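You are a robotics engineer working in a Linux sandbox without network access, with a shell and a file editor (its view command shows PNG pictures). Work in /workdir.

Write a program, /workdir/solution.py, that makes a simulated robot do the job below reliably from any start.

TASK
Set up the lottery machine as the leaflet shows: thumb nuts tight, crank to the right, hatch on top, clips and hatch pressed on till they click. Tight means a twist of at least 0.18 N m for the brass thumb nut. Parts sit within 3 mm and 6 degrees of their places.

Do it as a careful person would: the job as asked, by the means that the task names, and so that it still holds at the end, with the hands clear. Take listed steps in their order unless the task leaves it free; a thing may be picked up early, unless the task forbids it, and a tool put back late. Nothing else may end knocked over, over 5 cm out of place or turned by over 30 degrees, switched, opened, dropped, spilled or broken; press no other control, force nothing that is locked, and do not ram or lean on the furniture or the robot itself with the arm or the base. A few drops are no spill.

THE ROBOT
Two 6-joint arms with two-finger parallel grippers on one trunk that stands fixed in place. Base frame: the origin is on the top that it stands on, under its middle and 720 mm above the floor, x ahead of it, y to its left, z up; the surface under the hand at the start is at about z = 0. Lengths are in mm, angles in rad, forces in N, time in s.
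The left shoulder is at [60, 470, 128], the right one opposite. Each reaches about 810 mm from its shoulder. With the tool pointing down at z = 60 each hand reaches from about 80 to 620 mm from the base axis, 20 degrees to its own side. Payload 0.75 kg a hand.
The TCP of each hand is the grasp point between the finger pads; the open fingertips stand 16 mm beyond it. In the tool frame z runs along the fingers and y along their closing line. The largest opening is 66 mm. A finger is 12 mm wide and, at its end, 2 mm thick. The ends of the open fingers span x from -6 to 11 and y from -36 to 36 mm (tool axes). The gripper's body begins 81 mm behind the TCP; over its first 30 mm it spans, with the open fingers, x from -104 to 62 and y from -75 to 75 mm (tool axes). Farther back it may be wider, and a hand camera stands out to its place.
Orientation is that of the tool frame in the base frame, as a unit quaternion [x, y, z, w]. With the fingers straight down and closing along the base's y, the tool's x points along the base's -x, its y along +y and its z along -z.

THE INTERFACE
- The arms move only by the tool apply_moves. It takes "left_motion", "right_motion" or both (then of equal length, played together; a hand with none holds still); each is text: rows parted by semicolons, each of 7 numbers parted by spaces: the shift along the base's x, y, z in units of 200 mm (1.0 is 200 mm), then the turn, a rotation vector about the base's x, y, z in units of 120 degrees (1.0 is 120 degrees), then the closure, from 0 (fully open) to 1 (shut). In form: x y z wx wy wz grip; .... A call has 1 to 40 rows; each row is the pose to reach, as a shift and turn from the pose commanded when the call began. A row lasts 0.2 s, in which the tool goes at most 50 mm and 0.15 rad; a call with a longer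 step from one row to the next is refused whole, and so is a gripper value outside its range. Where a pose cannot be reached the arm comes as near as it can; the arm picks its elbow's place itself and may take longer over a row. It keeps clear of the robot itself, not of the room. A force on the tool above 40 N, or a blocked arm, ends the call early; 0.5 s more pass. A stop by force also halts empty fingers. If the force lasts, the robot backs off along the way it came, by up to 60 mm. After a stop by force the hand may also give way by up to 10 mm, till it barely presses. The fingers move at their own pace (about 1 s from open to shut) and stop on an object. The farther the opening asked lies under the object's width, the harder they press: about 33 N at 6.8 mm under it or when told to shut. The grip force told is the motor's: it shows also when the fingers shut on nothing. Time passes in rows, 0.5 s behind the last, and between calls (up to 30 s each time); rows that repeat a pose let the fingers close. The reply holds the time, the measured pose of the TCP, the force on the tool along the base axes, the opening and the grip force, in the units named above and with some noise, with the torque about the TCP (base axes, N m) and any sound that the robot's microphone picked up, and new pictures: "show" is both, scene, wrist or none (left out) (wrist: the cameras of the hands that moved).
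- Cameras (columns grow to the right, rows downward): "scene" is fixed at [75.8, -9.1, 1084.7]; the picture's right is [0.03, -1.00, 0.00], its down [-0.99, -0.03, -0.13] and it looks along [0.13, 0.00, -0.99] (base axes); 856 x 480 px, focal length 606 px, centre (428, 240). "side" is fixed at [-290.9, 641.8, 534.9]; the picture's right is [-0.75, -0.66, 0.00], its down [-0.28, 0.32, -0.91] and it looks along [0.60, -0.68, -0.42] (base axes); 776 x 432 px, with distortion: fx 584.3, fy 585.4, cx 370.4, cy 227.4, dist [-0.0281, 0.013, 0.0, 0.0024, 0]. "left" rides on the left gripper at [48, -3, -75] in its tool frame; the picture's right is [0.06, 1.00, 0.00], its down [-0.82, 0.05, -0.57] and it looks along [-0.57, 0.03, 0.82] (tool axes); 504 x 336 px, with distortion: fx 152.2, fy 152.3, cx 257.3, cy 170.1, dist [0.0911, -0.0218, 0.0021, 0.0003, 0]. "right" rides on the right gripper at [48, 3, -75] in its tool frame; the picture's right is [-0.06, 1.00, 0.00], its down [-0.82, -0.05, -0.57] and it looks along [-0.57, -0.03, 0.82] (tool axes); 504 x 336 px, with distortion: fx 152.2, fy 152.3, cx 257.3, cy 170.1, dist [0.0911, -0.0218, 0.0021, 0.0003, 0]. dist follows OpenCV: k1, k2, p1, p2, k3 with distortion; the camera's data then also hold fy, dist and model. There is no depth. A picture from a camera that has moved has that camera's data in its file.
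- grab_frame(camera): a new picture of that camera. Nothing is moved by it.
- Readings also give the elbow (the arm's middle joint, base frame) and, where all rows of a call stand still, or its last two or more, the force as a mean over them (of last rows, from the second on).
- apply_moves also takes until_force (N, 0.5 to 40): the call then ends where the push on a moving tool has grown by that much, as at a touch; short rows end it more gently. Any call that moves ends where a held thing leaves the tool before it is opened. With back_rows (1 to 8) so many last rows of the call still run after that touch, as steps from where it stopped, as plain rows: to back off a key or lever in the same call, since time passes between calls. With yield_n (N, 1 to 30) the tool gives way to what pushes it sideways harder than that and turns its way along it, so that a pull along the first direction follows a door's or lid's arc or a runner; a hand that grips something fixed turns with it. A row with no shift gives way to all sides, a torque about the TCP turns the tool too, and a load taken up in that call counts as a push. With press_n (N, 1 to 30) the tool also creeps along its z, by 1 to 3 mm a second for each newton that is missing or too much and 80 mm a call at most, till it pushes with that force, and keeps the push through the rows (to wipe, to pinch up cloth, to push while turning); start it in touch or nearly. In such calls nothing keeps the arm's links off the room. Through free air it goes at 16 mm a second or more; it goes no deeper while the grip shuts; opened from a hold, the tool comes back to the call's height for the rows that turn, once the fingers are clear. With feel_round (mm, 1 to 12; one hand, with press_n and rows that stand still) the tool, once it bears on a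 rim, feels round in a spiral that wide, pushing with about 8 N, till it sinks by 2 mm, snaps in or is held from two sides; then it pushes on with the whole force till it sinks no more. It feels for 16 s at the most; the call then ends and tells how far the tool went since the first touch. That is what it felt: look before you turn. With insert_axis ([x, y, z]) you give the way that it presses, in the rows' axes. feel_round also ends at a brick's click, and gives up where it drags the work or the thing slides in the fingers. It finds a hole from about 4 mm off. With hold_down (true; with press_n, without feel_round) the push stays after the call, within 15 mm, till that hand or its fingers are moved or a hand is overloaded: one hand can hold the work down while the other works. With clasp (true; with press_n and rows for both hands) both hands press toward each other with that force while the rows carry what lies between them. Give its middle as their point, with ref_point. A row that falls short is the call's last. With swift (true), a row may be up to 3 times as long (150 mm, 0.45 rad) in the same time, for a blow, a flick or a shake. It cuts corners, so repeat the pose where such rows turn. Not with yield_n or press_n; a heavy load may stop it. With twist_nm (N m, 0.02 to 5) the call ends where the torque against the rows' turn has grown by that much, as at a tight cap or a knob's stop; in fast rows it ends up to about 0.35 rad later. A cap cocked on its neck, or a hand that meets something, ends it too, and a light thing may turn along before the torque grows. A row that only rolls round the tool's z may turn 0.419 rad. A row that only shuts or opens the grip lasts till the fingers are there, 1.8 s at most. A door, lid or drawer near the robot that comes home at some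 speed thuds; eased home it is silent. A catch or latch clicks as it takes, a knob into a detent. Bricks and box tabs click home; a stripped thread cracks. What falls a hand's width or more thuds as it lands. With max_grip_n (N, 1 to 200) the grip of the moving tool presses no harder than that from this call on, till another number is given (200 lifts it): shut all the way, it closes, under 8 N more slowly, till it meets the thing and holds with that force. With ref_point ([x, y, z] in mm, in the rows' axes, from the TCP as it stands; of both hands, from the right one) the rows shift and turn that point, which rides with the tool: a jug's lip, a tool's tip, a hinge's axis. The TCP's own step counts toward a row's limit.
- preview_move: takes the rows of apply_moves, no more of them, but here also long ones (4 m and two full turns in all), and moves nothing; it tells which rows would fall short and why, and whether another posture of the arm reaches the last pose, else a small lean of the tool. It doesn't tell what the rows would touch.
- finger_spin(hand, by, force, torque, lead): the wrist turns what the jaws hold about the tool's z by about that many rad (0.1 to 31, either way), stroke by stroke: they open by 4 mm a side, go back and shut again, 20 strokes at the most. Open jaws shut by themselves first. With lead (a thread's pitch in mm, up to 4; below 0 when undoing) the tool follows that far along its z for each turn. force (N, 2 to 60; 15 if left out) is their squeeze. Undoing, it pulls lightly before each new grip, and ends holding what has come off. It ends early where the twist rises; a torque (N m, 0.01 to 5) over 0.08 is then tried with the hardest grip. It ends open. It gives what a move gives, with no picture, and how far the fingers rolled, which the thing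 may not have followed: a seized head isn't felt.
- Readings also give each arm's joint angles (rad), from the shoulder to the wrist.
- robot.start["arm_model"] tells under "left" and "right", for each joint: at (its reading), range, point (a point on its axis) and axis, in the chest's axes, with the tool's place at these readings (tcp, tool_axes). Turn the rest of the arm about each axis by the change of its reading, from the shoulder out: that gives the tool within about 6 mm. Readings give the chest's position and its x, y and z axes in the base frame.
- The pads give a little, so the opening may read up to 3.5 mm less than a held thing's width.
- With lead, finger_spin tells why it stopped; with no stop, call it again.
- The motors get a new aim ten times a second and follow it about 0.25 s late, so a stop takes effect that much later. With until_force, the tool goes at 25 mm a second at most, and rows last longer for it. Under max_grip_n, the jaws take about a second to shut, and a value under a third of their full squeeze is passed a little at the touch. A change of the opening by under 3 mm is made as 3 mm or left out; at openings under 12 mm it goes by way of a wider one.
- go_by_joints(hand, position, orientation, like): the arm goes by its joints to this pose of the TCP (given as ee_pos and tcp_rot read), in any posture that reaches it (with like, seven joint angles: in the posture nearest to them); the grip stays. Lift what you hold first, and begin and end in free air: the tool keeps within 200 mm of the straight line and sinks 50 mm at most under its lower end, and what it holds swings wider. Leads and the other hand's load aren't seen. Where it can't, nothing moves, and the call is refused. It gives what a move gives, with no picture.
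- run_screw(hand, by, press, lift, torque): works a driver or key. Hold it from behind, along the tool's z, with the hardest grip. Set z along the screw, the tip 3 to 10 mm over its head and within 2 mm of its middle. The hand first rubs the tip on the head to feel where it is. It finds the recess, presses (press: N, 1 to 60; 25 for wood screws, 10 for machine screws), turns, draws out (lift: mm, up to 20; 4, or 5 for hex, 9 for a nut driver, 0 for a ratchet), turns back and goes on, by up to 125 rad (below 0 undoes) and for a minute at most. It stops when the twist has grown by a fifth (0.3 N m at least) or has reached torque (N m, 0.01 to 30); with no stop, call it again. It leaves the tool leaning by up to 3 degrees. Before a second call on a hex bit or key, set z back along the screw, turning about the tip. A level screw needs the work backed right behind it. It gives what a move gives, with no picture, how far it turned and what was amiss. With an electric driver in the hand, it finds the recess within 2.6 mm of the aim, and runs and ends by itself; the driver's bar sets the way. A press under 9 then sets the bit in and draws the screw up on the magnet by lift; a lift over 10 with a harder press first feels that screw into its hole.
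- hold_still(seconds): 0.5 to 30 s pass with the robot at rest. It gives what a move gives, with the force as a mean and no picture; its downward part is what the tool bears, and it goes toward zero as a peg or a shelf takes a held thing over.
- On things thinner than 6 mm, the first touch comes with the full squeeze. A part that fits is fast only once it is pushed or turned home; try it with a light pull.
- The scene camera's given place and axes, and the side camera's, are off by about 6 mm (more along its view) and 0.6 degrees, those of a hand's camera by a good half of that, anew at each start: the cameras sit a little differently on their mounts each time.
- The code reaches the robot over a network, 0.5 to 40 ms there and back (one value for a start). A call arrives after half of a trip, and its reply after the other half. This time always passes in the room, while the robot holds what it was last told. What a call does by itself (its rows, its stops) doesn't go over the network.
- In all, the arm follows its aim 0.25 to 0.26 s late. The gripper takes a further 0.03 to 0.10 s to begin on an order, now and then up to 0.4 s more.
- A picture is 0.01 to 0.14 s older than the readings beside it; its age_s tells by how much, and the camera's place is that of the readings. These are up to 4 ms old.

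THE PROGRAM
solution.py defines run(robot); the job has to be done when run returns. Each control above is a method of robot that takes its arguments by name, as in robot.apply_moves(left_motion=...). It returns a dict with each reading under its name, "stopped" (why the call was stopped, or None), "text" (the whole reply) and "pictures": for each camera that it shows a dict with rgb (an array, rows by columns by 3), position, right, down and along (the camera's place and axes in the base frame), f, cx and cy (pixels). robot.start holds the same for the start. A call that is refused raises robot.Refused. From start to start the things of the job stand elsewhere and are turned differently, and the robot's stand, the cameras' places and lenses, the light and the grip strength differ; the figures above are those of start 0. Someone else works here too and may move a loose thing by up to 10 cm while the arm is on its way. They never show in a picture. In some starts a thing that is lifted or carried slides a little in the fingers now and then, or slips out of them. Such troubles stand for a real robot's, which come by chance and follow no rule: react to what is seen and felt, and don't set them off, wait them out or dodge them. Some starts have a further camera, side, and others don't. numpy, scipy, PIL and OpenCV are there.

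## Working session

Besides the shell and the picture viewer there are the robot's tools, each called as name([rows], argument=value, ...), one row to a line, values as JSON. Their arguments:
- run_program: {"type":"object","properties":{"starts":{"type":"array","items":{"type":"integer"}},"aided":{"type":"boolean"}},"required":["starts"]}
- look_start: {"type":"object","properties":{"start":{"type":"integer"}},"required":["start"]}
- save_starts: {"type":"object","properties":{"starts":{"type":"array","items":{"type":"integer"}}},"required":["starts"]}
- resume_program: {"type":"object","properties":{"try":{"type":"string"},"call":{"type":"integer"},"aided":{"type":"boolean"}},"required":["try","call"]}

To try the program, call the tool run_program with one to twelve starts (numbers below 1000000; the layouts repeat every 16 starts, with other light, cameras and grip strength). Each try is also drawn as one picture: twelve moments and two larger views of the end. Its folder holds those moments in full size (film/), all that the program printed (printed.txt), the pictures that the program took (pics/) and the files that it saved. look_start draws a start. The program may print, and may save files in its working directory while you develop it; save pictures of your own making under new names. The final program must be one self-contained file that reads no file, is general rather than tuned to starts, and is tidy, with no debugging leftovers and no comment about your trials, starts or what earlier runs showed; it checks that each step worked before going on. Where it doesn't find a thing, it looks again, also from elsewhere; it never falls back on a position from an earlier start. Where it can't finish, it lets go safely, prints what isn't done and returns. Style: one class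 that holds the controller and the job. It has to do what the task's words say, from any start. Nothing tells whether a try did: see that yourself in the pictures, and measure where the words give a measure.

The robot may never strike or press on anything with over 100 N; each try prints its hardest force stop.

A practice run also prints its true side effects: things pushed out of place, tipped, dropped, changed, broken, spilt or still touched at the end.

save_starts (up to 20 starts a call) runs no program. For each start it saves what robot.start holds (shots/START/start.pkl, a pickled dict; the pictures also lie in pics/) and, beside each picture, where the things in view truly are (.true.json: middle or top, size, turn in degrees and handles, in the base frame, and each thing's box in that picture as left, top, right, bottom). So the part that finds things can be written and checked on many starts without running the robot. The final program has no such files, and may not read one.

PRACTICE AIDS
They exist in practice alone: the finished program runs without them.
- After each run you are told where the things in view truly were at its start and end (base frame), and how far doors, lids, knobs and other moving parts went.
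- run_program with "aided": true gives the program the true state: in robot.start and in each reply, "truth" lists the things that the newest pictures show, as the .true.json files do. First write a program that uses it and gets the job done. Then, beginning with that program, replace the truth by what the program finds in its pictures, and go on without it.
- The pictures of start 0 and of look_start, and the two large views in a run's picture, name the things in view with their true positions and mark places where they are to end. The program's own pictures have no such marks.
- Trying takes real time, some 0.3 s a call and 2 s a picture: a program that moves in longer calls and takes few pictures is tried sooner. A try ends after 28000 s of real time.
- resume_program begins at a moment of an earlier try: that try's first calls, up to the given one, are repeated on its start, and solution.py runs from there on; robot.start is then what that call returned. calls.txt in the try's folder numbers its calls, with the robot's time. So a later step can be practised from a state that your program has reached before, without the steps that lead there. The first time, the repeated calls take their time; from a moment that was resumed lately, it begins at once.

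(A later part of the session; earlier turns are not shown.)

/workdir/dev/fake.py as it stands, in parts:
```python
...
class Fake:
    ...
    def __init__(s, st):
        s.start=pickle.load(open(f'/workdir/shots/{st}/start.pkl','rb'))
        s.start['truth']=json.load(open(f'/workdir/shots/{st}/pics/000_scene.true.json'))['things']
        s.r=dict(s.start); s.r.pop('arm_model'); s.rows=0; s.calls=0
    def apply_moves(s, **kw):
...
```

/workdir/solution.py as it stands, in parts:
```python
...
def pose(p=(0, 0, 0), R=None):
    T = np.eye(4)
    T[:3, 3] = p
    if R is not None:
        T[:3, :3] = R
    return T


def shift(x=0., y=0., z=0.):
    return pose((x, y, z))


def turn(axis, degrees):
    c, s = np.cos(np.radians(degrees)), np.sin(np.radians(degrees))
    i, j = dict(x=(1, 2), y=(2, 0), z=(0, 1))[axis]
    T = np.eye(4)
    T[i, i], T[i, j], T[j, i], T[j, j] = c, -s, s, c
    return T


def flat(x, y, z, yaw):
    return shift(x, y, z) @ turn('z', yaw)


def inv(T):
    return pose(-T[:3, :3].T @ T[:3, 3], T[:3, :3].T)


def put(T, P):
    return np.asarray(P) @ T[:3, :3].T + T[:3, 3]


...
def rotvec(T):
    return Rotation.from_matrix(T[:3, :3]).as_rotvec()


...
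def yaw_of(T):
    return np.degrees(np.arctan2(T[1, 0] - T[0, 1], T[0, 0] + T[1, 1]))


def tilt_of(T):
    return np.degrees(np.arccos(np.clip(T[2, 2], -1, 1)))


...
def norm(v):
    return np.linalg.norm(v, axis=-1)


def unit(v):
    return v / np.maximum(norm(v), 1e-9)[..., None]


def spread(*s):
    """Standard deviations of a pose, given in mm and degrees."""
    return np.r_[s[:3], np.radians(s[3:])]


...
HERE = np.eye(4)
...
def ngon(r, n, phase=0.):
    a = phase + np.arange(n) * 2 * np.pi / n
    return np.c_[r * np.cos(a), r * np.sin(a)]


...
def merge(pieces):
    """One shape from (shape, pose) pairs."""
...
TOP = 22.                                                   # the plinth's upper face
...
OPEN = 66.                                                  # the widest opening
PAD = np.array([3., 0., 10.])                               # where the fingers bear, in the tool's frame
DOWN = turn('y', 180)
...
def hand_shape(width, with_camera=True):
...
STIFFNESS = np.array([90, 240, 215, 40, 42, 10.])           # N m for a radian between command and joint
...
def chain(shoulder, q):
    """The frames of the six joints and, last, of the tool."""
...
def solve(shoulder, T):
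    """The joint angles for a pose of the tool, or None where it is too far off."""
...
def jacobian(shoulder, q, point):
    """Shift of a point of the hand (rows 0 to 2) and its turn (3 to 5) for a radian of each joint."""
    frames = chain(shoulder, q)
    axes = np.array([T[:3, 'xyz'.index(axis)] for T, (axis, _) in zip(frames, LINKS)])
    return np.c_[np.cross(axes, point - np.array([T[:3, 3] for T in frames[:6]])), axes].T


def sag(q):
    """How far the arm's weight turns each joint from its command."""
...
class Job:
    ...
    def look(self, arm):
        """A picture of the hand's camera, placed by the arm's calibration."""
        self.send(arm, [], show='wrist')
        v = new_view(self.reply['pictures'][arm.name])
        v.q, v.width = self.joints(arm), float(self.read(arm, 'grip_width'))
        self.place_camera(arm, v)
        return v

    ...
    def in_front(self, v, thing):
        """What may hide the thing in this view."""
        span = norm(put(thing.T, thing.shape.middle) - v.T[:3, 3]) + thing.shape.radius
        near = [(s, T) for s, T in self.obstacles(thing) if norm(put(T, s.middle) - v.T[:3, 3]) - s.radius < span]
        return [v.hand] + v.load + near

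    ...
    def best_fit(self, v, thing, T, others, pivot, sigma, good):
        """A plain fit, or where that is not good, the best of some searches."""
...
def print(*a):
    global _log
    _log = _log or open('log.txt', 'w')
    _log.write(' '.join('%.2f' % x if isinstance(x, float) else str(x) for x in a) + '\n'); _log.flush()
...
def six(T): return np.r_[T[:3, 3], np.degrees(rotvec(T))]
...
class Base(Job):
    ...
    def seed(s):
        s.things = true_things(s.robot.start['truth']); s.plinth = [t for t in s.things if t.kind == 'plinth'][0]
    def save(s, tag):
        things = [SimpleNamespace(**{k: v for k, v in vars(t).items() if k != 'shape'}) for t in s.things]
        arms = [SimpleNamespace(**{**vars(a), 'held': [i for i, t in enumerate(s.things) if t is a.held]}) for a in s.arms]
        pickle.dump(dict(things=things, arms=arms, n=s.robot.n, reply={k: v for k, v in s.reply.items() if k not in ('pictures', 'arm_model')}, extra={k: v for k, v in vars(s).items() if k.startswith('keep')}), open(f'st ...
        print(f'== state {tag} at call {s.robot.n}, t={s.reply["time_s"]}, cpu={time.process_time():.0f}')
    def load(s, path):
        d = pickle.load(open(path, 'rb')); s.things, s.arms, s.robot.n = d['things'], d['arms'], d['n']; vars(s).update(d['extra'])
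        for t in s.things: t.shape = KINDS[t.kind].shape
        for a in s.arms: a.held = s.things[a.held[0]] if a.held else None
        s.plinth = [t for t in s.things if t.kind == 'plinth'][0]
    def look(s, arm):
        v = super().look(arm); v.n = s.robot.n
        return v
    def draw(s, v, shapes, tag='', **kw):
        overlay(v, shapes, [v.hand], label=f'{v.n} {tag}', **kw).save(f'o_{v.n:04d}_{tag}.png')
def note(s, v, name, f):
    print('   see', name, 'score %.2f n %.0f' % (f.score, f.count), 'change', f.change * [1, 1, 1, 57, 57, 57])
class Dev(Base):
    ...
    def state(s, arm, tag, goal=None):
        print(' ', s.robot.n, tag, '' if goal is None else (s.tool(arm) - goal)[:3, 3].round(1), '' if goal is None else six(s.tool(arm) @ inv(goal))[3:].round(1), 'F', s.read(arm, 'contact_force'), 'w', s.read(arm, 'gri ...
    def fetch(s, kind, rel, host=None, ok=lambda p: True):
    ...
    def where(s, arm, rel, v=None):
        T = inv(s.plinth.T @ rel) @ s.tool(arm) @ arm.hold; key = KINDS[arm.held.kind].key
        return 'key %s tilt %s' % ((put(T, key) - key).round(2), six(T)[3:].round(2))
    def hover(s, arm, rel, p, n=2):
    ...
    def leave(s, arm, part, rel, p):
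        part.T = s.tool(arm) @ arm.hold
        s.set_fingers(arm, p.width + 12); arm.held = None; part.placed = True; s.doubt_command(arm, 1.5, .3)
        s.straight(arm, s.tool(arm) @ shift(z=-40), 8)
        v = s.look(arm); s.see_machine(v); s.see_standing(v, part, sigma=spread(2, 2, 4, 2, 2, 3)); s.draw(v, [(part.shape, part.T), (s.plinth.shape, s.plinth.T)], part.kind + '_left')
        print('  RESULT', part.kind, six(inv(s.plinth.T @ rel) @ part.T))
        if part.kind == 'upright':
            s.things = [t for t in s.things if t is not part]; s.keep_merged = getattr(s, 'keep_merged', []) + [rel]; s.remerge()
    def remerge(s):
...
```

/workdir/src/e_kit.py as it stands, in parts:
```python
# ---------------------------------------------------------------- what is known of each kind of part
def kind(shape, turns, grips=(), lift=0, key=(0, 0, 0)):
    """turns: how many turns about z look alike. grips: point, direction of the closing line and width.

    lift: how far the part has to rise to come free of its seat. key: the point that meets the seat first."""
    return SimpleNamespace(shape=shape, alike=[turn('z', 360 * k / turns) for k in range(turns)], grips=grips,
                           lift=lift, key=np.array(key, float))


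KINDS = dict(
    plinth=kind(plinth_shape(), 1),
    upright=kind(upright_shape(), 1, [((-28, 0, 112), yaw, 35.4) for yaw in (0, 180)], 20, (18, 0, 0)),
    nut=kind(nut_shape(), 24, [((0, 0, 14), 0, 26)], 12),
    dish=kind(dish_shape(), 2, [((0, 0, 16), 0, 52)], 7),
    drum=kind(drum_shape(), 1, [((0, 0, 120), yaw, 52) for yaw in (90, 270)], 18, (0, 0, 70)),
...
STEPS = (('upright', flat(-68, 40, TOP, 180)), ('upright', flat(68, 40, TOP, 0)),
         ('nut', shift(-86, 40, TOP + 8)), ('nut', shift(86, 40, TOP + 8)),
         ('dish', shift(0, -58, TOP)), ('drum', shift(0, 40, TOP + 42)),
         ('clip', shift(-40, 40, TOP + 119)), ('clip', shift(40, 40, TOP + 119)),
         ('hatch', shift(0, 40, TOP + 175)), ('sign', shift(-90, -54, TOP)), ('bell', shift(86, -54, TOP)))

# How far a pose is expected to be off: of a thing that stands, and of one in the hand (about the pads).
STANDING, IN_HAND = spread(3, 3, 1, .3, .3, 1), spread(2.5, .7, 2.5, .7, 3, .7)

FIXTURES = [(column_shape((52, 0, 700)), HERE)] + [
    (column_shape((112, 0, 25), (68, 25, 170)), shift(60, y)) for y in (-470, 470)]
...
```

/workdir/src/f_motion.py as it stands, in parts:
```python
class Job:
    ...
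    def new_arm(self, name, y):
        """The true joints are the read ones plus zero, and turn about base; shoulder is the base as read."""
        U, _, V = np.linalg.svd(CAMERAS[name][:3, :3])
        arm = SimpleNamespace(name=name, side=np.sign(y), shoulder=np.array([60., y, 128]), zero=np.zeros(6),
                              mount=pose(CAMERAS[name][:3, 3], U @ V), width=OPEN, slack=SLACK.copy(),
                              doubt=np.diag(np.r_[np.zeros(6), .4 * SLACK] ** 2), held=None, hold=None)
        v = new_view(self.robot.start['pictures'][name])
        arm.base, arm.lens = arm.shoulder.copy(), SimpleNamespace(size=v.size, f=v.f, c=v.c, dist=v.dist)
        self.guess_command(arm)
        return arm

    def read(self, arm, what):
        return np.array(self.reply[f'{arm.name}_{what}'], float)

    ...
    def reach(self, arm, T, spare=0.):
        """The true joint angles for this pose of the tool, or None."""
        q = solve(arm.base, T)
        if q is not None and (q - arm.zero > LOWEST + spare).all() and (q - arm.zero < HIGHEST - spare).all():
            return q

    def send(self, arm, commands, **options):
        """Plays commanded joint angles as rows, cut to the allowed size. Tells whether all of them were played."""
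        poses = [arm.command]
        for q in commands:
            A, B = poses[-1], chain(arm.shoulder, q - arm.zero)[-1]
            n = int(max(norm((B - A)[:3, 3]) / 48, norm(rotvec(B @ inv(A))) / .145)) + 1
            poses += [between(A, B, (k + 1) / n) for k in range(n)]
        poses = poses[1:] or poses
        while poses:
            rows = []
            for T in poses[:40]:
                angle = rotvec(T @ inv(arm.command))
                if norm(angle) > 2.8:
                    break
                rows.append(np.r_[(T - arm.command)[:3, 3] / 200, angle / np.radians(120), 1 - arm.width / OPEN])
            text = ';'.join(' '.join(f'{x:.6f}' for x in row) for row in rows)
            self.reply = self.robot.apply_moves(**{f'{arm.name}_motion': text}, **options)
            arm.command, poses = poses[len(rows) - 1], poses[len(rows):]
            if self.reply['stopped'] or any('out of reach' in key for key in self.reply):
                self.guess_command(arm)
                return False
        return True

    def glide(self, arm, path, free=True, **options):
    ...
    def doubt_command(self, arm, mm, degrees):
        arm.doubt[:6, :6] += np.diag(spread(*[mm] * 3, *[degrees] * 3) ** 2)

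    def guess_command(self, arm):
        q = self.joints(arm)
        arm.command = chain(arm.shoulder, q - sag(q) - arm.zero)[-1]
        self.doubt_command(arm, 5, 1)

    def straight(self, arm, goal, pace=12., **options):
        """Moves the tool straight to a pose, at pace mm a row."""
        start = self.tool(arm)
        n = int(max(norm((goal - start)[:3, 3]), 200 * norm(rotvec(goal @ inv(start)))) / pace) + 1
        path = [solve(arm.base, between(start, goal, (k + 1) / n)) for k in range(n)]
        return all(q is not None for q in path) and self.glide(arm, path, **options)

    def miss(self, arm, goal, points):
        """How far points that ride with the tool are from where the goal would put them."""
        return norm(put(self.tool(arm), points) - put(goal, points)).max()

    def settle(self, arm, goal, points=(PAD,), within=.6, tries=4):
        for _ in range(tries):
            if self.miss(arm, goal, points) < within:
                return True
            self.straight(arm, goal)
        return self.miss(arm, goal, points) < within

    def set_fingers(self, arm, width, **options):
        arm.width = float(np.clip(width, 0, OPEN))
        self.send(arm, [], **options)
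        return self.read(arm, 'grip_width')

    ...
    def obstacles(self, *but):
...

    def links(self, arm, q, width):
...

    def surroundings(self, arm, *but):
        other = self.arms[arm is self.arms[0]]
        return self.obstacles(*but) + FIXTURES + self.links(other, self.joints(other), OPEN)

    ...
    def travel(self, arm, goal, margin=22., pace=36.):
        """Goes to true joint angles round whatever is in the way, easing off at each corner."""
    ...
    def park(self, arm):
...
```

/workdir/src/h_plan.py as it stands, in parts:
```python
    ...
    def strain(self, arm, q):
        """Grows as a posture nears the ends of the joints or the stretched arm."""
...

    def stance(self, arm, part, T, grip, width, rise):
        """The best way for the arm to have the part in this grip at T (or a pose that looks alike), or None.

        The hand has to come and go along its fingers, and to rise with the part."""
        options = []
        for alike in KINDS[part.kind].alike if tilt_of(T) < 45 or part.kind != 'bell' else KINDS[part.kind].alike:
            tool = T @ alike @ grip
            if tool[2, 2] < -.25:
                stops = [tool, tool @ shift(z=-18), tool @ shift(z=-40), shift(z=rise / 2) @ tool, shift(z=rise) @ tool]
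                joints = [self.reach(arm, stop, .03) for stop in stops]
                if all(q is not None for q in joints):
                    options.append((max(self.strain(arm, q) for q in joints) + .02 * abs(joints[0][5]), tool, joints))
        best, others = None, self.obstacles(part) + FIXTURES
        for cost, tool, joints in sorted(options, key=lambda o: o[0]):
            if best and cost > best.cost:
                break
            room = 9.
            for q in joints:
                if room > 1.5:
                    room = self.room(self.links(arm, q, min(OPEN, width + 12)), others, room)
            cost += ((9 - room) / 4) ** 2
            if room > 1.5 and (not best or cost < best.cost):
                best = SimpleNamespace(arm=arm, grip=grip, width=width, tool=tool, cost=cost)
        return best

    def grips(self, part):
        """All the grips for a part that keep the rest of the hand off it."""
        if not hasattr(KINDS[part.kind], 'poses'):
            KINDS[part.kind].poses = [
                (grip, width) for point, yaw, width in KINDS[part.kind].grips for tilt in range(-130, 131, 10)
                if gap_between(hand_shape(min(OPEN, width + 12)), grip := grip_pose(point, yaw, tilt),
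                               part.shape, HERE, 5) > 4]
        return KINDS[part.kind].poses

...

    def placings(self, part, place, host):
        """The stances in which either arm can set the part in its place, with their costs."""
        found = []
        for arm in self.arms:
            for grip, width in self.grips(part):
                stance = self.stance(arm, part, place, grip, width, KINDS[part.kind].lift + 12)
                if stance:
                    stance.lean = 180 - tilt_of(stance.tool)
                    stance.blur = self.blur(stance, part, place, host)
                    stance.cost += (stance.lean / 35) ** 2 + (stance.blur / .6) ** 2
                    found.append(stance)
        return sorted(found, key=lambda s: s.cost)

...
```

View /workdir/tmp/m.png

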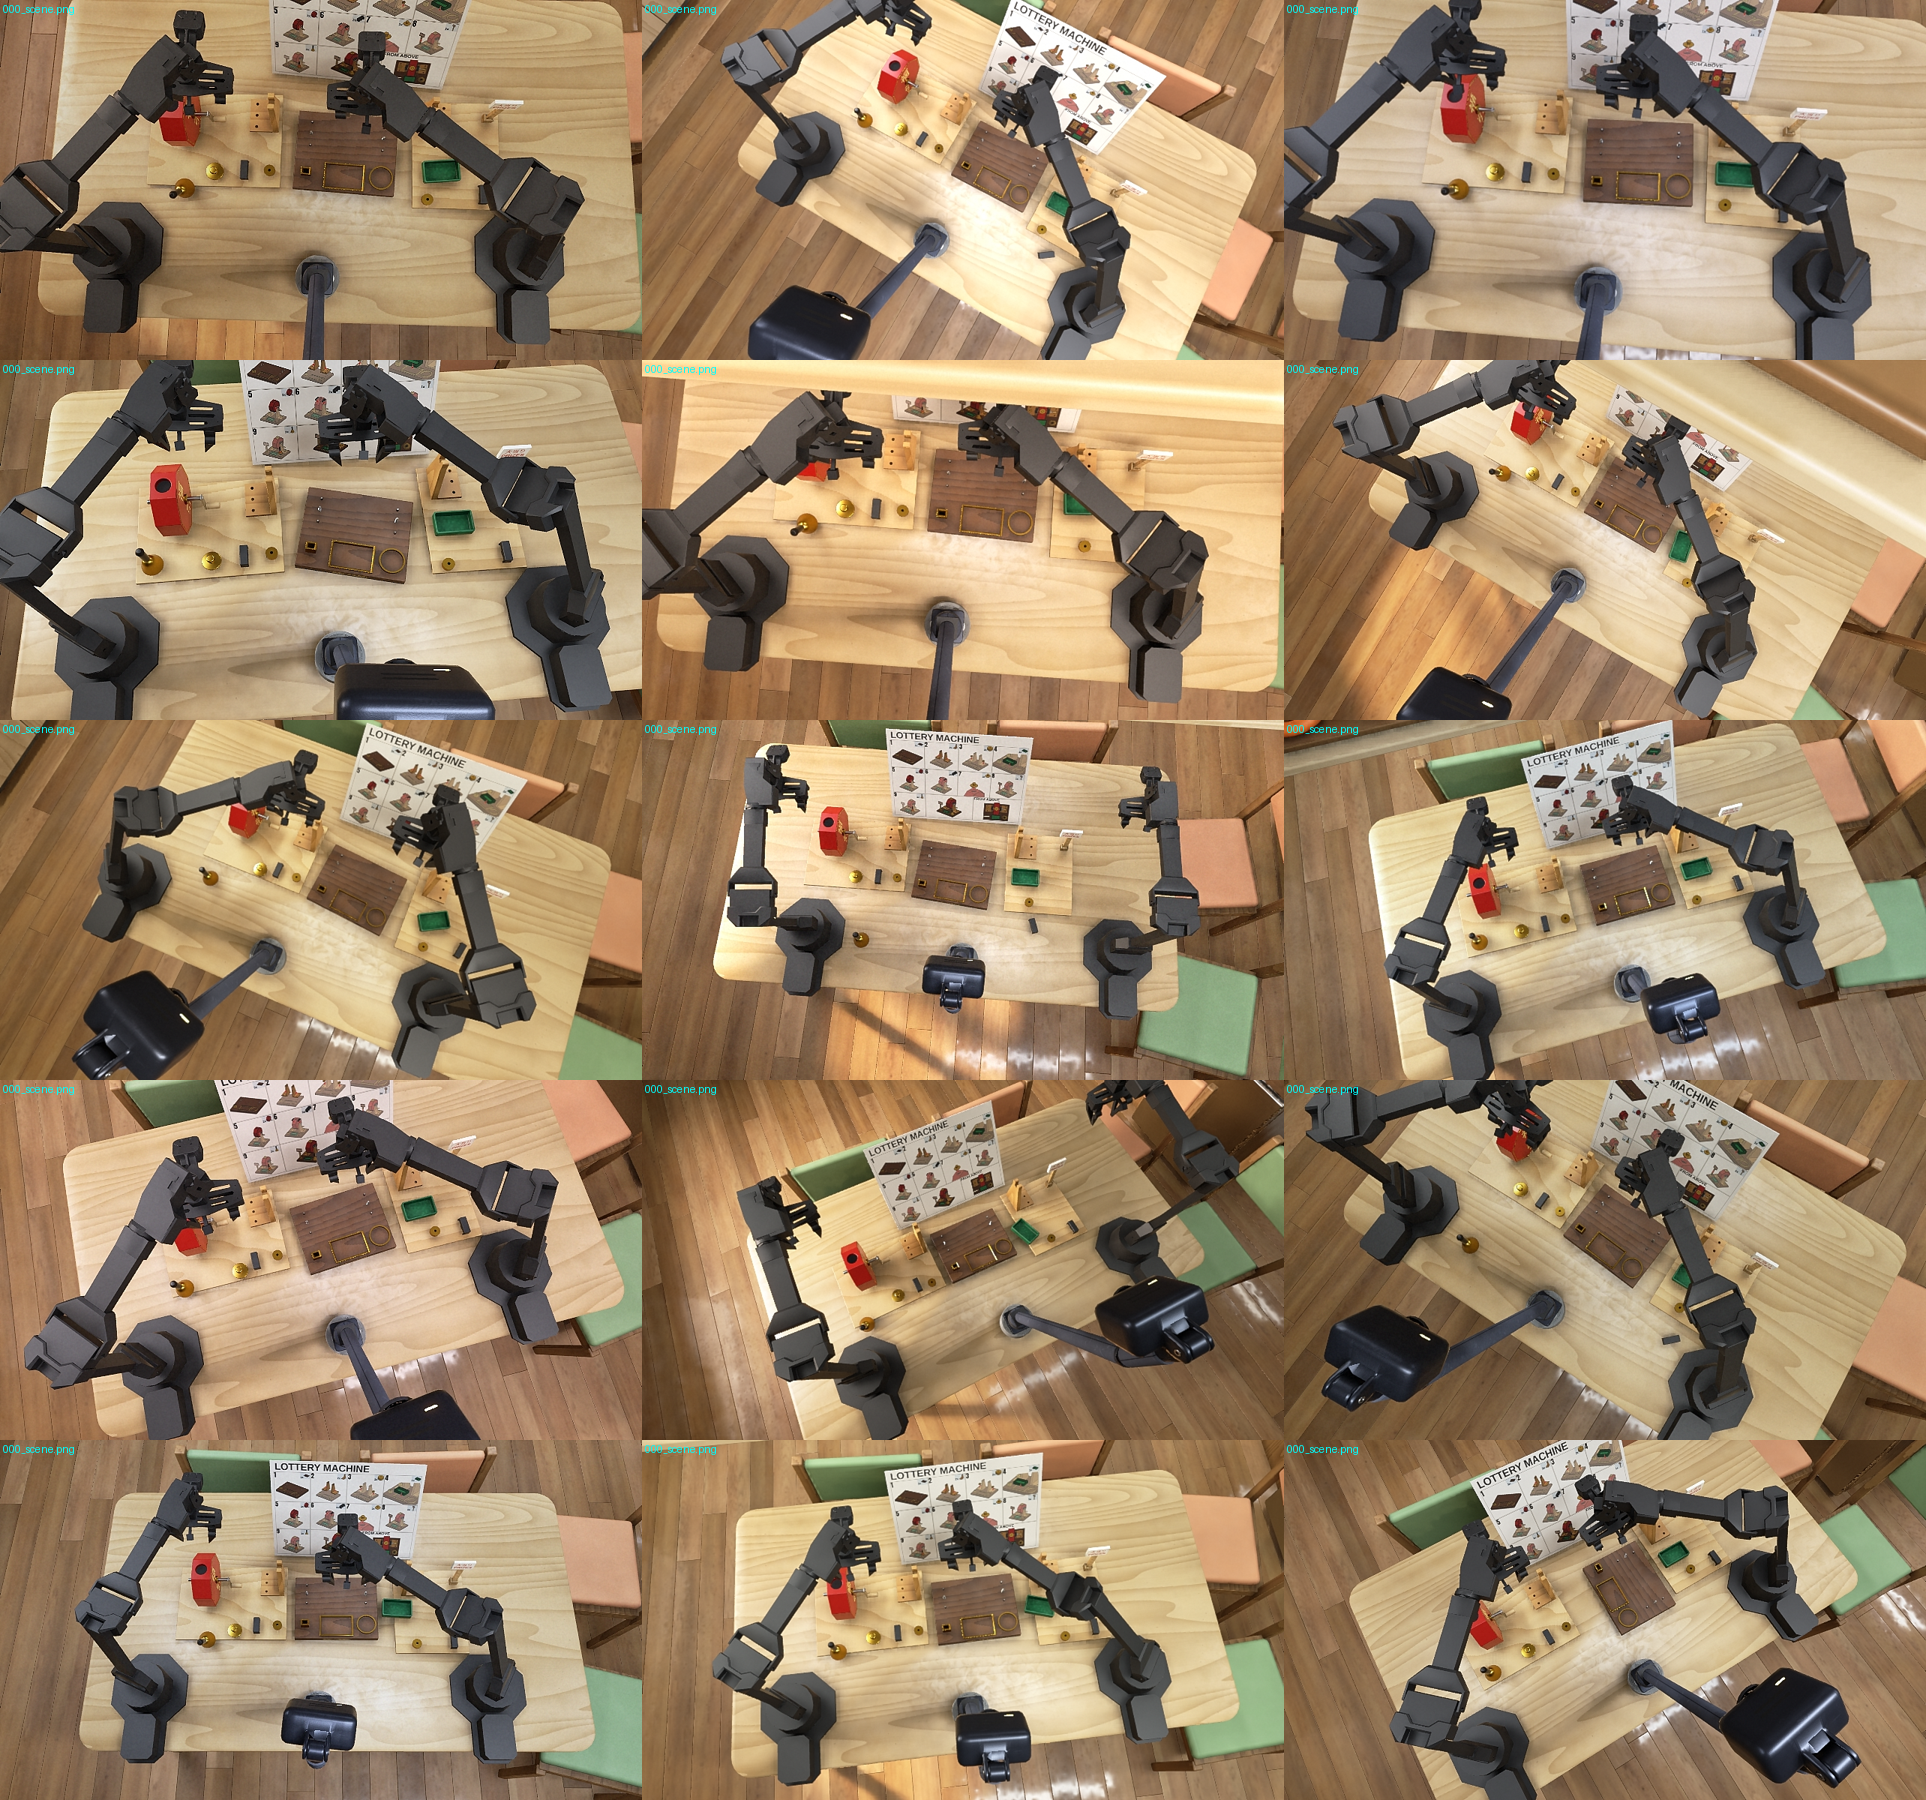

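```bash
cd /workdir; python3 - <<'EOF'
p='src/h_plan.py'; t=open(p).read()
a=t.index("    def stance("); b=t.index("    def grips(")
t=t[:a]+'''    def stance(self, arm, part, T, grip, width, rise, turns=None):
        """The best way for the arm to have the part in this grip at T (or a pose that looks alike), or None.

        The hand has to come and go along its fingers, and to rise with the part."""
        options = []
        for alike in turns or KINDS[part.kind].alike:
            tool = T @ alike @ grip
            if tool[2, 2] < -.25:
                stops = [tool, tool @ shift(z=-20), tool @ shift(z=-BACK), shift(z=rise / 2) @ tool, shift(z=rise) @ tool]
                joints = [self.reach(arm, stop, .03) for stop in stops]
                if all(q is not None for q in joints):
                    cost = max(self.strain(arm, q) for q in joints) + .02 * abs(joints[0][5])
                    options.append((cost, alike, tool, joints))
        best, others = None, self.obstacles(part) + FIXTURES
        for cost, alike, tool, joints in sorted(options, key=lambda o: o[0]):
            if best and cost > best.cost:
                break
            room = 9.
            for q in joints:
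                if room > 1.5:
                    room = self.room(self.links(arm, q, min(OPEN, width + 12)), others, room)
            aloof = self.room([(hand_shape(OPEN, False), shift(z=50) @ tool)], FIXTURES, 35) if room > 1.5 else 0
            cost += ((9 - room) / 4) ** 2 + ((35 - aloof) / 8) ** 2
            if room > 1.5 and (not best or cost < best.cost):
                best = SimpleNamespace(arm=arm, grip=grip, width=width, turn=alike, tool=tool, cost=cost)
        return best

    def allowed(self, stance):
        """Near its own base the robot is asked whether it would go there."""
        arm = stance.arm
        if norm((stance.tool[:3, 3] - arm.base)[:2]) > 300:
            return True
        inward = pose(4 * unit((arm.base - stance.tool[:3, 3]) * (1, 1, 0)))
        stops = [self.reach(arm, inward @ stance.tool @ shift(z=-back)) for back in (BACK, 0)]
        if any(q is None for q in stops):
            return False
        poses = [chain(arm.shoulder, q - sag(q) - arm.zero)[-1] for q in stops]
        rows = [self.row(arm, T) for T in [shift(z=120) @ poses[0]] + poses]
        return 'body' not in self.robot.preview_move(**{f'{arm.name}_motion': as_text(rows)})['text']

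'''+t[b:]
a=t.index("    def placings(")
t=t[:a]+'''    def placing(self, arm, part, place, grip, width):
        """A nut has to go on with the fingers straight down and the hand's flat side to the upright."""
        if part.kind != 'nut':
            return self.stance(arm, part, place, grip, width, KINDS[part.kind].lift + 12)
        if tilt_of(grip) > 172 and all(self.reach(arm, self.nut_stance(place, a), .03) is not None for a in (-SWING, SWING)):
            return self.stance(arm, part, place, grip, width, 24, [turn('z', -yaw_of(grip @ DOWN))])

    def placings(self, part, place, host):
        """The stances in which either arm can set the part in its place, with their costs."""
        found = []
        for arm in self.arms:
            for grip, width in self.grips(part):
                stance = self.placing(arm, part, place, grip, width)
                if stance:
                    lean, blur = 180 - tilt_of(stance.tool), self.blur(stance, part, place, host)
                    stance.cost += (lean / 35) ** 2 + (blur / .6) ** 2
                    found.append(stance)
        return sorted(found, key=lambda s: s.cost)

    def picking(self, part, stance, T=None):
        return self.stance(stance.arm, part, part.T if T is None else T, stance.grip, stance.width, 30)

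    def direct(self, part, placings, T=None):
        """The cheapest of the placings whose grip can also be taken where the part is, or None."""
        pairs = [(s.cost + pick.cost, s, pick) for s in placings if (pick := self.picking(part, s, T))]
        for _, stance, pick in sorted(pairs, key=lambda p: p[0]):
            if self.allowed(pick) and self.allowed(stance):
                return stance
'''
open(p,'w').write(t)

p='src/f_motion.py'; t=open(p).read()
t=t.replace('''            for T in poses[:40]:
                angle = rotvec(T @ inv(arm.command))
                if norm(angle) > 2.8:
                    break
                rows.append(np.r_[(T - arm.command)[:3, 3] / 200, angle / np.radians(120), 1 - arm.width / OPEN])
            text = ';'.join(' '.join(f'{x:.6f}' for x in row) for row in rows)
            self.reply = self.robot.apply_moves(**{f'{arm.name}_motion': text}, **options)
            arm.command, poses = poses[len(rows) - 1], poses[len(rows):]
            if self.reply['stopped'] or any('out of reach' in key for key in self.reply):
                self.guess_command(arm)
                return False
        return True
''','''            while len(rows) < min(40, len(poses)) and norm(rotvec(poses[len(rows)] @ inv(arm.command))) < 2.8:
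                rows.append((poses[len(rows)], arm.width))
            if not self.play(arm, rows, **options):
                return False
            poses = poses[len(rows):]
        return True

    def row(self, arm, T, width=OPEN):
        return np.r_[(T - arm.command)[:3, 3] / 200, rotvec(T @ inv(arm.command)) / np.radians(120), 1 - width / OPEN]

    def play(self, arm, rows, **options):
        """One call, whose rows are pairs of a commanded pose and an opening."""
        text = as_text([self.row(arm, *row) for row in rows])
        self.reply = self.robot.apply_moves(**{f'{arm.name}_motion': text}, **options)
        arm.command, arm.width = rows[-1]
        if self.reply['stopped'] or 'out of reach' in self.reply['text']:
            self.guess_command(arm)
            return False
        return True
''')
t=t.replace("self.arms[arm is self.arms[0]]\n","self.partner(arm)\n")
t=t.replace('''    def read(self, arm, what):''','''    def partner(self, arm):
        return self.arms[arm is self.arms[0]]

    def read(self, arm, what):''')
t=t.replace("held=None, hold=None)","held=None, hold=None, span=0.)")
open(p,'w').write(t)

p='src/e_kit.py'; t=open(p).read()
t=t.replace('''def kind(shape, turns, grips=(), lift=0, key=(0, 0, 0)):''','''def kind(shape, turns, grips=(), lift=0, key=(0, 0, 0), stop=0.):''')
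t=t.replace('''key: the point that meets the seat first."""''','''key: the point that meets the seat first.
    stop: how far above its place it comes to rest until it is pressed or turned."""''')
t=t.replace("lift=lift, key=np.array(key, float))","lift=lift, key=np.array(key, float), stop=stop)")
t=t.replace("[((0, 0, 14), 0, 26)], 12)","[((0, 0, 12), 0, 26)], 12, stop=7.5)")
t=t.replace("FIXTURES = [",'''BACK = 45.                                                  # from how far back the hand comes up to a grip
SWING = 23.                                                 # how far the hand can roll either way beside an upright
FIXTURES = [''')
t+='''

def as_text(rows):
    return ';'.join(' '.join(f'{x:.6f}' for x in row) for row in rows)


def need(condition, trouble):
    if not condition:
        raise RuntimeError(trouble)
    return condition
'''
open(p,'w').write(t)
EOF
cat > src/i_steps.py <<'EOF'

    # ------------------------------------------------------------ picking up and setting down
    def go(self, arm, T):
        q = self.reach(arm, T)
        need(q is not None and self.travel(arm, q), f'the {arm.name} hand did not get through')

    def move(self, arm, T, pace=8., **options):
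        need(self.straight(arm, T, pace, **options), f'the {arm.name} hand was stopped')

    def close_on(self, arm, width):
        self.set_fingers(arm, 0)
        arm.span = self.set_fingers(arm, 0) if self.read(arm, 'finger_force') < 15 else self.read(arm, 'grip_width')
        self.doubt_command(arm, 1.5, .3)
        return abs(arm.span + 1 - width) < 4.5

    def take(self, part, stance):
        """Looks at the part from above the grip, picks it up and sees how it sits in the hand."""
        arm = stance.arm
        self.park(self.partner(arm))
        for _ in range(4):
            pick = need(self.picking(part, stance), f'the {part.kind} cannot be gripped as planned')
            arm.width = min(OPEN, stance.width + 24)
            self.go(arm, pick.tool @ shift(z=-BACK))
            need(self.spot(self.look(arm), part), f'the {part.kind} is not where it was')
            seen = self.picking(part, stance)
            if seen and self.miss(arm, seen.tool @ shift(z=-BACK), [PAD, (0, 40, 0)]) < 10:
                break
        pick = need(seen, f'the {part.kind} cannot be gripped as planned')
        arm.width = min(OPEN, stance.width + 14)
        self.move(arm, pick.tool @ shift(z=-BACK + 12))
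        self.move(arm, pick.tool)
        self.settle(arm, pick.tool, within=1.3, tries=2)
        if not self.close_on(arm, stance.width):
            self.withdraw(arm, stance.width)
            need(False, f'the fingers did not close on the {part.kind}')
        arm.held, arm.hold, part.placed = part, inv(self.tool(arm)) @ part.T @ pick.turn, False
        self.move(arm, shift(z=30) @ pick.tool)
        self.check_hold(arm, self.look(arm))

    def check_hold(self, arm, v):
        need(self.holds(arm) and self.see_held(arm, v).score > .25, f'the {arm.held.kind} does not sit in the hand')

    def holds(self, arm):
        return arm.held is not None and abs(self.read(arm, 'grip_width') - arm.span) < 4

    def withdraw(self, arm, width):
        if arm.held:
            arm.held.T, arm.held = self.tool(arm) @ arm.hold, None
        self.set_fingers(arm, width + 13)
        self.doubt_command(arm, 1.5, .3)
        self.straight(arm, self.tool(arm) @ shift(z=-BACK), 8)

    def place(self, kind, rel):
        """Where a part belongs; the hatch goes with the drum."""
        return self.drum().T @ shift(z=133) if kind == 'hatch' else self.plinth.T @ rel

    def drum(self):
        return next(t for t in self.things if t.kind == 'drum')

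    def see_drum(self, v, loose=1.5):
        drum = self.drum()
        axle = drum.T @ shift(z=70)
        f = self.best_fit(v, drum, drum.T, self.in_front(v, drum), axle, spread(loose, loose, .7, 8, .3, .4), .6)
        if f.score > .3:
            drum.T = f.T
        return f

    def see_seat(self, v, kind):
        f = self.see_drum(v) if kind == 'hatch' else self.see_machine(v)
        need(f.score > .3 and f.count > 30, 'the machine is not where it was')

    def height(self, arm, place):
        """How far the held part is above its place."""
        key = KINDS[arm.held.kind].key
        return put(inv(place) @ self.tool(arm) @ arm.hold, key)[2] - key[2]

    def set_in(self, arm, rel):
        """Carries the held part over its place, lines it up by sight and lowers it; where it jams, tries anew.

        Gives the tool's pose for a given height of the part."""
        part = arm.held
        lift, key, stop = KINDS[part.kind].lift, KINDS[part.kind].key, KINDS[part.kind].stop
        stance = need(self.placing(arm, part, self.place(part.kind, rel), inv(arm.hold), arm.span), 'the grip does not suit')
        self.go(arm, shift(z=lift + 12) @ stance.tool)
        bias = BIAS.get(part.kind, HERE)

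        def aim(up):
            return self.place(part.kind, rel) @ bias @ shift(*aside, up) @ stance.turn @ inv(arm.hold)

        for attempt in range(7):
            aside = ngon(.9, 5)[attempt * 2 % 5] * (attempt > 1)
            for _ in range(4):
                v = self.look(arm)
                self.check_hold(arm, v)
                self.see_seat(v, part.kind)
                off = self.miss(arm, aim(lift + 3), [put(arm.hold, key)])
                self.settle(arm, aim(lift + 3), [put(arm.hold, key)], .7)
                if off < 1.6:
                    break
            for up in [*np.arange(lift - 6, stop - 1, -7), stop - 3]:
                self.move(arm, aim(up), 3, free=False)
                if self.height(arm, self.place(part.kind, rel)) > max(up + 3.4, stop + 2.2):
                    break
            else:
                return aim
            self.move(arm, aim(lift + 5), 4, free=False)
        need(False, f'the {part.kind} does not go in')

    def press_home(self, arm, goal, point, axis):
        """Pushes along the axis, harder step by step, until there is a click."""
        q = solve(arm.base, goal)
        lead = axis @ jacobian(arm.base, q, point)[:3] / 1000 / STIFFNESS
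        for force in (7, 12, 16, 20, 23, 26, 29):
            done = self.send(arm, [q - sag(q) + lead * force] * 2)
            clicked = 'click' in self.reply['text']
            if clicked or not done:
                break
        self.send(arm, [q - sag(q) + lead] * 2)
        return clicked

    # ------------------------------------------------------------ the nuts
    def nut_stance(self, place, angle, up=0.):
        return place @ turn('z', angle) @ shift(1.5, 0, 22 + up) @ DOWN
EOF
python3 - <<'EOF'
p='/workdir/src/e_kit.py'; t=open(p).read()
t=t.replace("# How far a pose is expected","""# The axle is not quite round: the drum stays upright only if it leans on the slots' back. The clips have to miss its hubs.
BIAS = dict(drum=shift(0, 1.8, 70) @ turn('x', -1) @ shift(z=-70), clip=shift(.6))

# How far a pose is expected""")
t=t.replace("('clip', shift(-40, 40, TOP + 119))","('clip', flat(-40, 40, TOP + 119, 180))").replace("('nut', shift(86, 40, TOP + 8))","('nut', flat(86, 40, TOP + 8, 180))")
open(p,'w').write(t)
EOF
cat > dev/x3.py <<'EOF'
def note(s, v, name, f):
    print('   see', name, 'score %.2f n %.0f' % (f.score, f.count), 'change', f.change * [1, 1, 1, 57, 57, 57])
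class Dev(Base):
    rel = None
    def see_machine(s, v): f = super().see_machine(v); note(s, v, 'machine', f); s.draw(v, v.load + [(s.plinth.shape, s.plinth.T)], 'machine'); return f
    def see_drum(s, v, *a): f = super().see_drum(v, *a); note(s, v, 'drum', f); print('      drum at', six(inv(s.plinth.T @ STEPS[5][1] @ shift(z=70)) @ f.T @ shift(z=70))); s.draw(v, v.load + [(s.drum().shape, f.T)], 'drum'); return f
    def see_held(s, arm, v): f = super().see_held(arm, v); note(s, v, 'held', f); return f
    def see_standing(s, v, t, **kw): f = super().see_standing(v, t, **kw); note(s, v, t.kind, f); s.draw(v, [(t.shape, f.T)], t.kind); return f
    def spot(s, v, t): return s.see_standing(v, t, **(dict(sigma=spread(4, 4, 2, 12, 12, 1)) if t.kind == 'bell' else {})).score > .3
    def play(s, arm, rows, **kw):
        r = super().play(arm, rows, **kw)
        if s.rel is not None and arm.held and 'show' not in kw and abs(s.height(arm, s.place(arm.held.kind, s.rel))) < 40: s.state(arm, s.where(arm, s.rel))
        return r
    def state(s, arm, tag, goal=None):
        print(' ', s.robot.n, tag, '' if goal is None else (s.tool(arm) - goal)[:3, 3].round(1), 'F', s.read(arm, 'contact_force'), 'w', s.read(arm, 'grip_width'), s.read(arm, 'finger_force'))
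    def where(s, arm, rel, v=None):
        T = inv(s.place(arm.held.kind, rel)) @ s.tool(arm) @ arm.hold; key = KINDS[arm.held.kind].key
        return 'key %s tilt %s' % ((put(T, key) - key).round(1), T[:2, 2].__mul__(57.3).round(1))
    def remerge(s):
        s.plinth.shape = merge([(KINDS['plinth'].shape, HERE)] + [(KINDS['upright'].shape, r) for r in getattr(s, 'keep_merged', [])])
    def truth(s, *names):
        print('      truth', [(t['name'], t['centre'], t['yaw'], t['tilt']) for t in s.reply.get('truth', []) if any(n in t['name'] for n in names)])
    def step(s, kind, rel):
        place = s.place(kind, rel); s.rel = None
        part = ([a.held for a in s.arms if a.held] or [min([t for t in s.things if t.kind == kind and not t.placed], key=lambda t: norm((t.T - place)[:3, 3]))])[0]
        if not any(a.held for a in s.arms):
            p = s.direct(part, s.placings(part, place, s.drum() if kind == 'hatch' else s.plinth))
            print('=====', kind, p.arm.name, 'lean', 180 - tilt_of(p.tool), 'cam', p.tool[2, 0]); s.take(part, p); s.save('taken')
        arm = [a for a in s.arms if a.held][0]; s.rel = rel
        aim = s.set_in(arm, rel); s.save('in')
        if kind in ('clip', 'hatch'):
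            place = s.place(kind, rel)
            print('clicked', s.press_home(arm, aim(0), put(place, (0, 0, 7)), -place[:3, 2]))
        s.withdraw(arm, arm.span); part.placed = True
        v = s.look(arm); s.see_seat(v, kind); s.truth('drum', kind)
        if kind == 'drum': s.see_drum(v)
        else: s.see_standing(v, part, sigma=spread(2, 2, 3, 3, 3, 3))
        print('  RESULT', part.kind, six(inv(s.place(kind, rel)) @ part.T)); s.save('done')
EOF
cat > dev/r.py <<'EOF'
def run(robot):
    s = Dev(robot); s.load('/workdir/runs/020_start0/state_120.pkl'); s.remerge()
    for a in s.arms: a.span = 51.6
    for kind, rel in STEPS[5:9] + STEPS[10:]: s.step(kind, rel)
EOF
./mk dev/x3.py dev/r.py; cat > dev/p1.py <<'EOF'
import sys; sys.path[:0]=['/workdir','/workdir/dev']
from fake import Fake
from solution import *
from builtins import print
for st in map(int,sys.argv[1:]):
    r=Fake(st); s=Base(r); s.seed(); drum=None; print('layout',st)
    for arm in s.arms: s.park(arm)
    for kind,rel in STEPS:
        t0=time.time(); place=s.place(kind,rel)
        part=min([t for t in s.things if t.kind==kind and not t.placed],key=lambda t:norm((t.T-place)[:3,3]))
        P=s.placings(part,place,drum if kind=='hatch' else s.plinth); out=[]
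        for p in P:
            k=s.picking(part,p)
            if k: out.append((p.cost+k.cost,p,k))
        out.sort(key=lambda o:o[0])
        print('%-8s %2d %2d %.1fs '%(kind,len(P),len(out),time.time()-t0),' | '.join('%s c%.1f+%.1f lean%3.0f cam%+.1f'%(p.arm.name[0],p.cost,k.cost,180-tilt_of(p.tool),p.tool[2,0]) for c,p,k in out[:3]))
        part.T,part.placed=place,True
        if kind=='drum': drum=part
        if kind=='upright': s.things=[t for t in s.things if t is not part]; s.plinth.shape=merge([(s.plinth.shape,HERE),(part.shape,rel)])
EOF
sed -i "s/s.r.pop('arm_model');/s.r.pop('arm_model'); s.r['text']='';/" dev/fake.py; cat >> dev/fake.py <<'EOF'
    def preview_move(s, **kw): return dict(text='')
EOF
cd tmp; python3 ../dev/p1.py 0 14
```

```text
layout 0
upright  30 18 0.3s  l c1.0+0.0 lean 20 cam-0.3 | l c1.2+0.0 lean 20 cam+0.3 | l c1.3+0.0 lean 30 cam-0.5
upright  27 13 0.2s  r c0.2+0.0 lean  0 cam-0.0 | r c0.4+0.0 lean 10 cam+0.2 | r c0.4+0.0 lean 10 cam-0.2
nut       1  1 0.1s  l c2.5+0.8 lean  0 cam-0.0
nut       1  1 0.1s  r c2.5+0.8 lean  0 cam-0.0
dish     11  5 0.2s  r c2.3+0.0 lean 10 cam+0.2 | r c2.7+0.0 lean  0 cam-0.0 | r c3.0+0.0 lean 20 cam+0.3
drum     23  6 0.2s  l c6.0+0.2 lean 50 cam+0.8 | l c7.2+0.2 lean 40 cam+0.6 | l c5.5+1.9 lean 60 cam+0.9
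clip     13  9 0.2s  l c1.6+0.2 lean 20 cam+0.3 | l c1.1+0.8 lean 20 cam-0.3 | l c1.5+1.1 lean 30 cam-0.5
clip     13  9 0.2s  r c1.5+0.2 lean 20 cam+0.3 | r c1.0+0.8 lean 20 cam-0.3 | r c1.1+0.7 lean 10 cam+0.2
hatch    10  3 0.2s  l c2.3+0.0 lean 30 cam+0.5 | l c3.0+0.0 lean 50 cam+0.8 | r c3.0+1.8 lean 50 cam+0.8
sign     24  6 0.2s  r c1.4+0.0 lean 20 cam-0.3 | r c1.5+0.0 lean 30 cam-0.5 | r c2.2+0.0 lean 10 cam-0.2
bell     21  6 0.6s  l c2.4+0.0 lean 30 cam-0.5 | l c2.6+0.0 lean 40 cam-0.6 | l c4.8+0.0 lean 50 cam-0.8
layout 14
upright  24 19 0.2s  r c0.3+0.0 lean  0 cam-0.0 | r c0.4+0.0 lean 10 cam+0.2 | r c0.4+0.0 lean 10 cam-0.2
upright  26  4 0.2s  r c1.9+0.6 lean 40 cam+0.6 | r c2.8+0.8 lean 40 cam-0.6 | r c3.6+0.1 lean 50 cam+0.8
nut       1  1 0.1s  r c2.5+0.8 lean  0 cam-0.0
nut       1  0 0.0s  
dish     12  7 0.2s  r c2.4+0.1 lean 10 cam+0.2 | r c2.7+0.0 lean  0 cam-0.0 | r c2.9+0.2 lean 20 cam+0.3
drum     28  8 0.3s  l c5.5+0.2 lean 50 cam+0.8 | l c5.6+0.2 lean 40 cam+0.6 | l c6.2+0.6 lean 60 cam+0.9
clip      5  5 0.1s  r c1.0+0.8 lean 20 cam-0.3 | r c1.1+0.7 lean 10 cam+0.2 | r c1.5+1.0 lean 30 cam-0.5
clip     13  4 0.1s  r c2.8+0.6 lean 40 cam+0.6 | r c2.3+1.2 lean 40 cam-0.6 | r c1.5+2.2 lean 30 cam-0.5
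hatch    10  2 0.3s  l c3.1+0.0 lean 50 cam+0.8 | r c3.1+1.8 lean 50 cam+0.8
sign      8  8 0.1s  r c1.4+0.0 lean 20 cam-0.3 | r c1.5+0.0 lean 30 cam-0.5 | r c2.0+0.0 lean 10 cam-0.2
bell     30 15 0.9s  l c0.5+0.0 lean 10 cam-0.2 | l c0.6+0.0 lean 20 cam-0.3 | l c1.0+0.0 lean 30 cam-0.5
```

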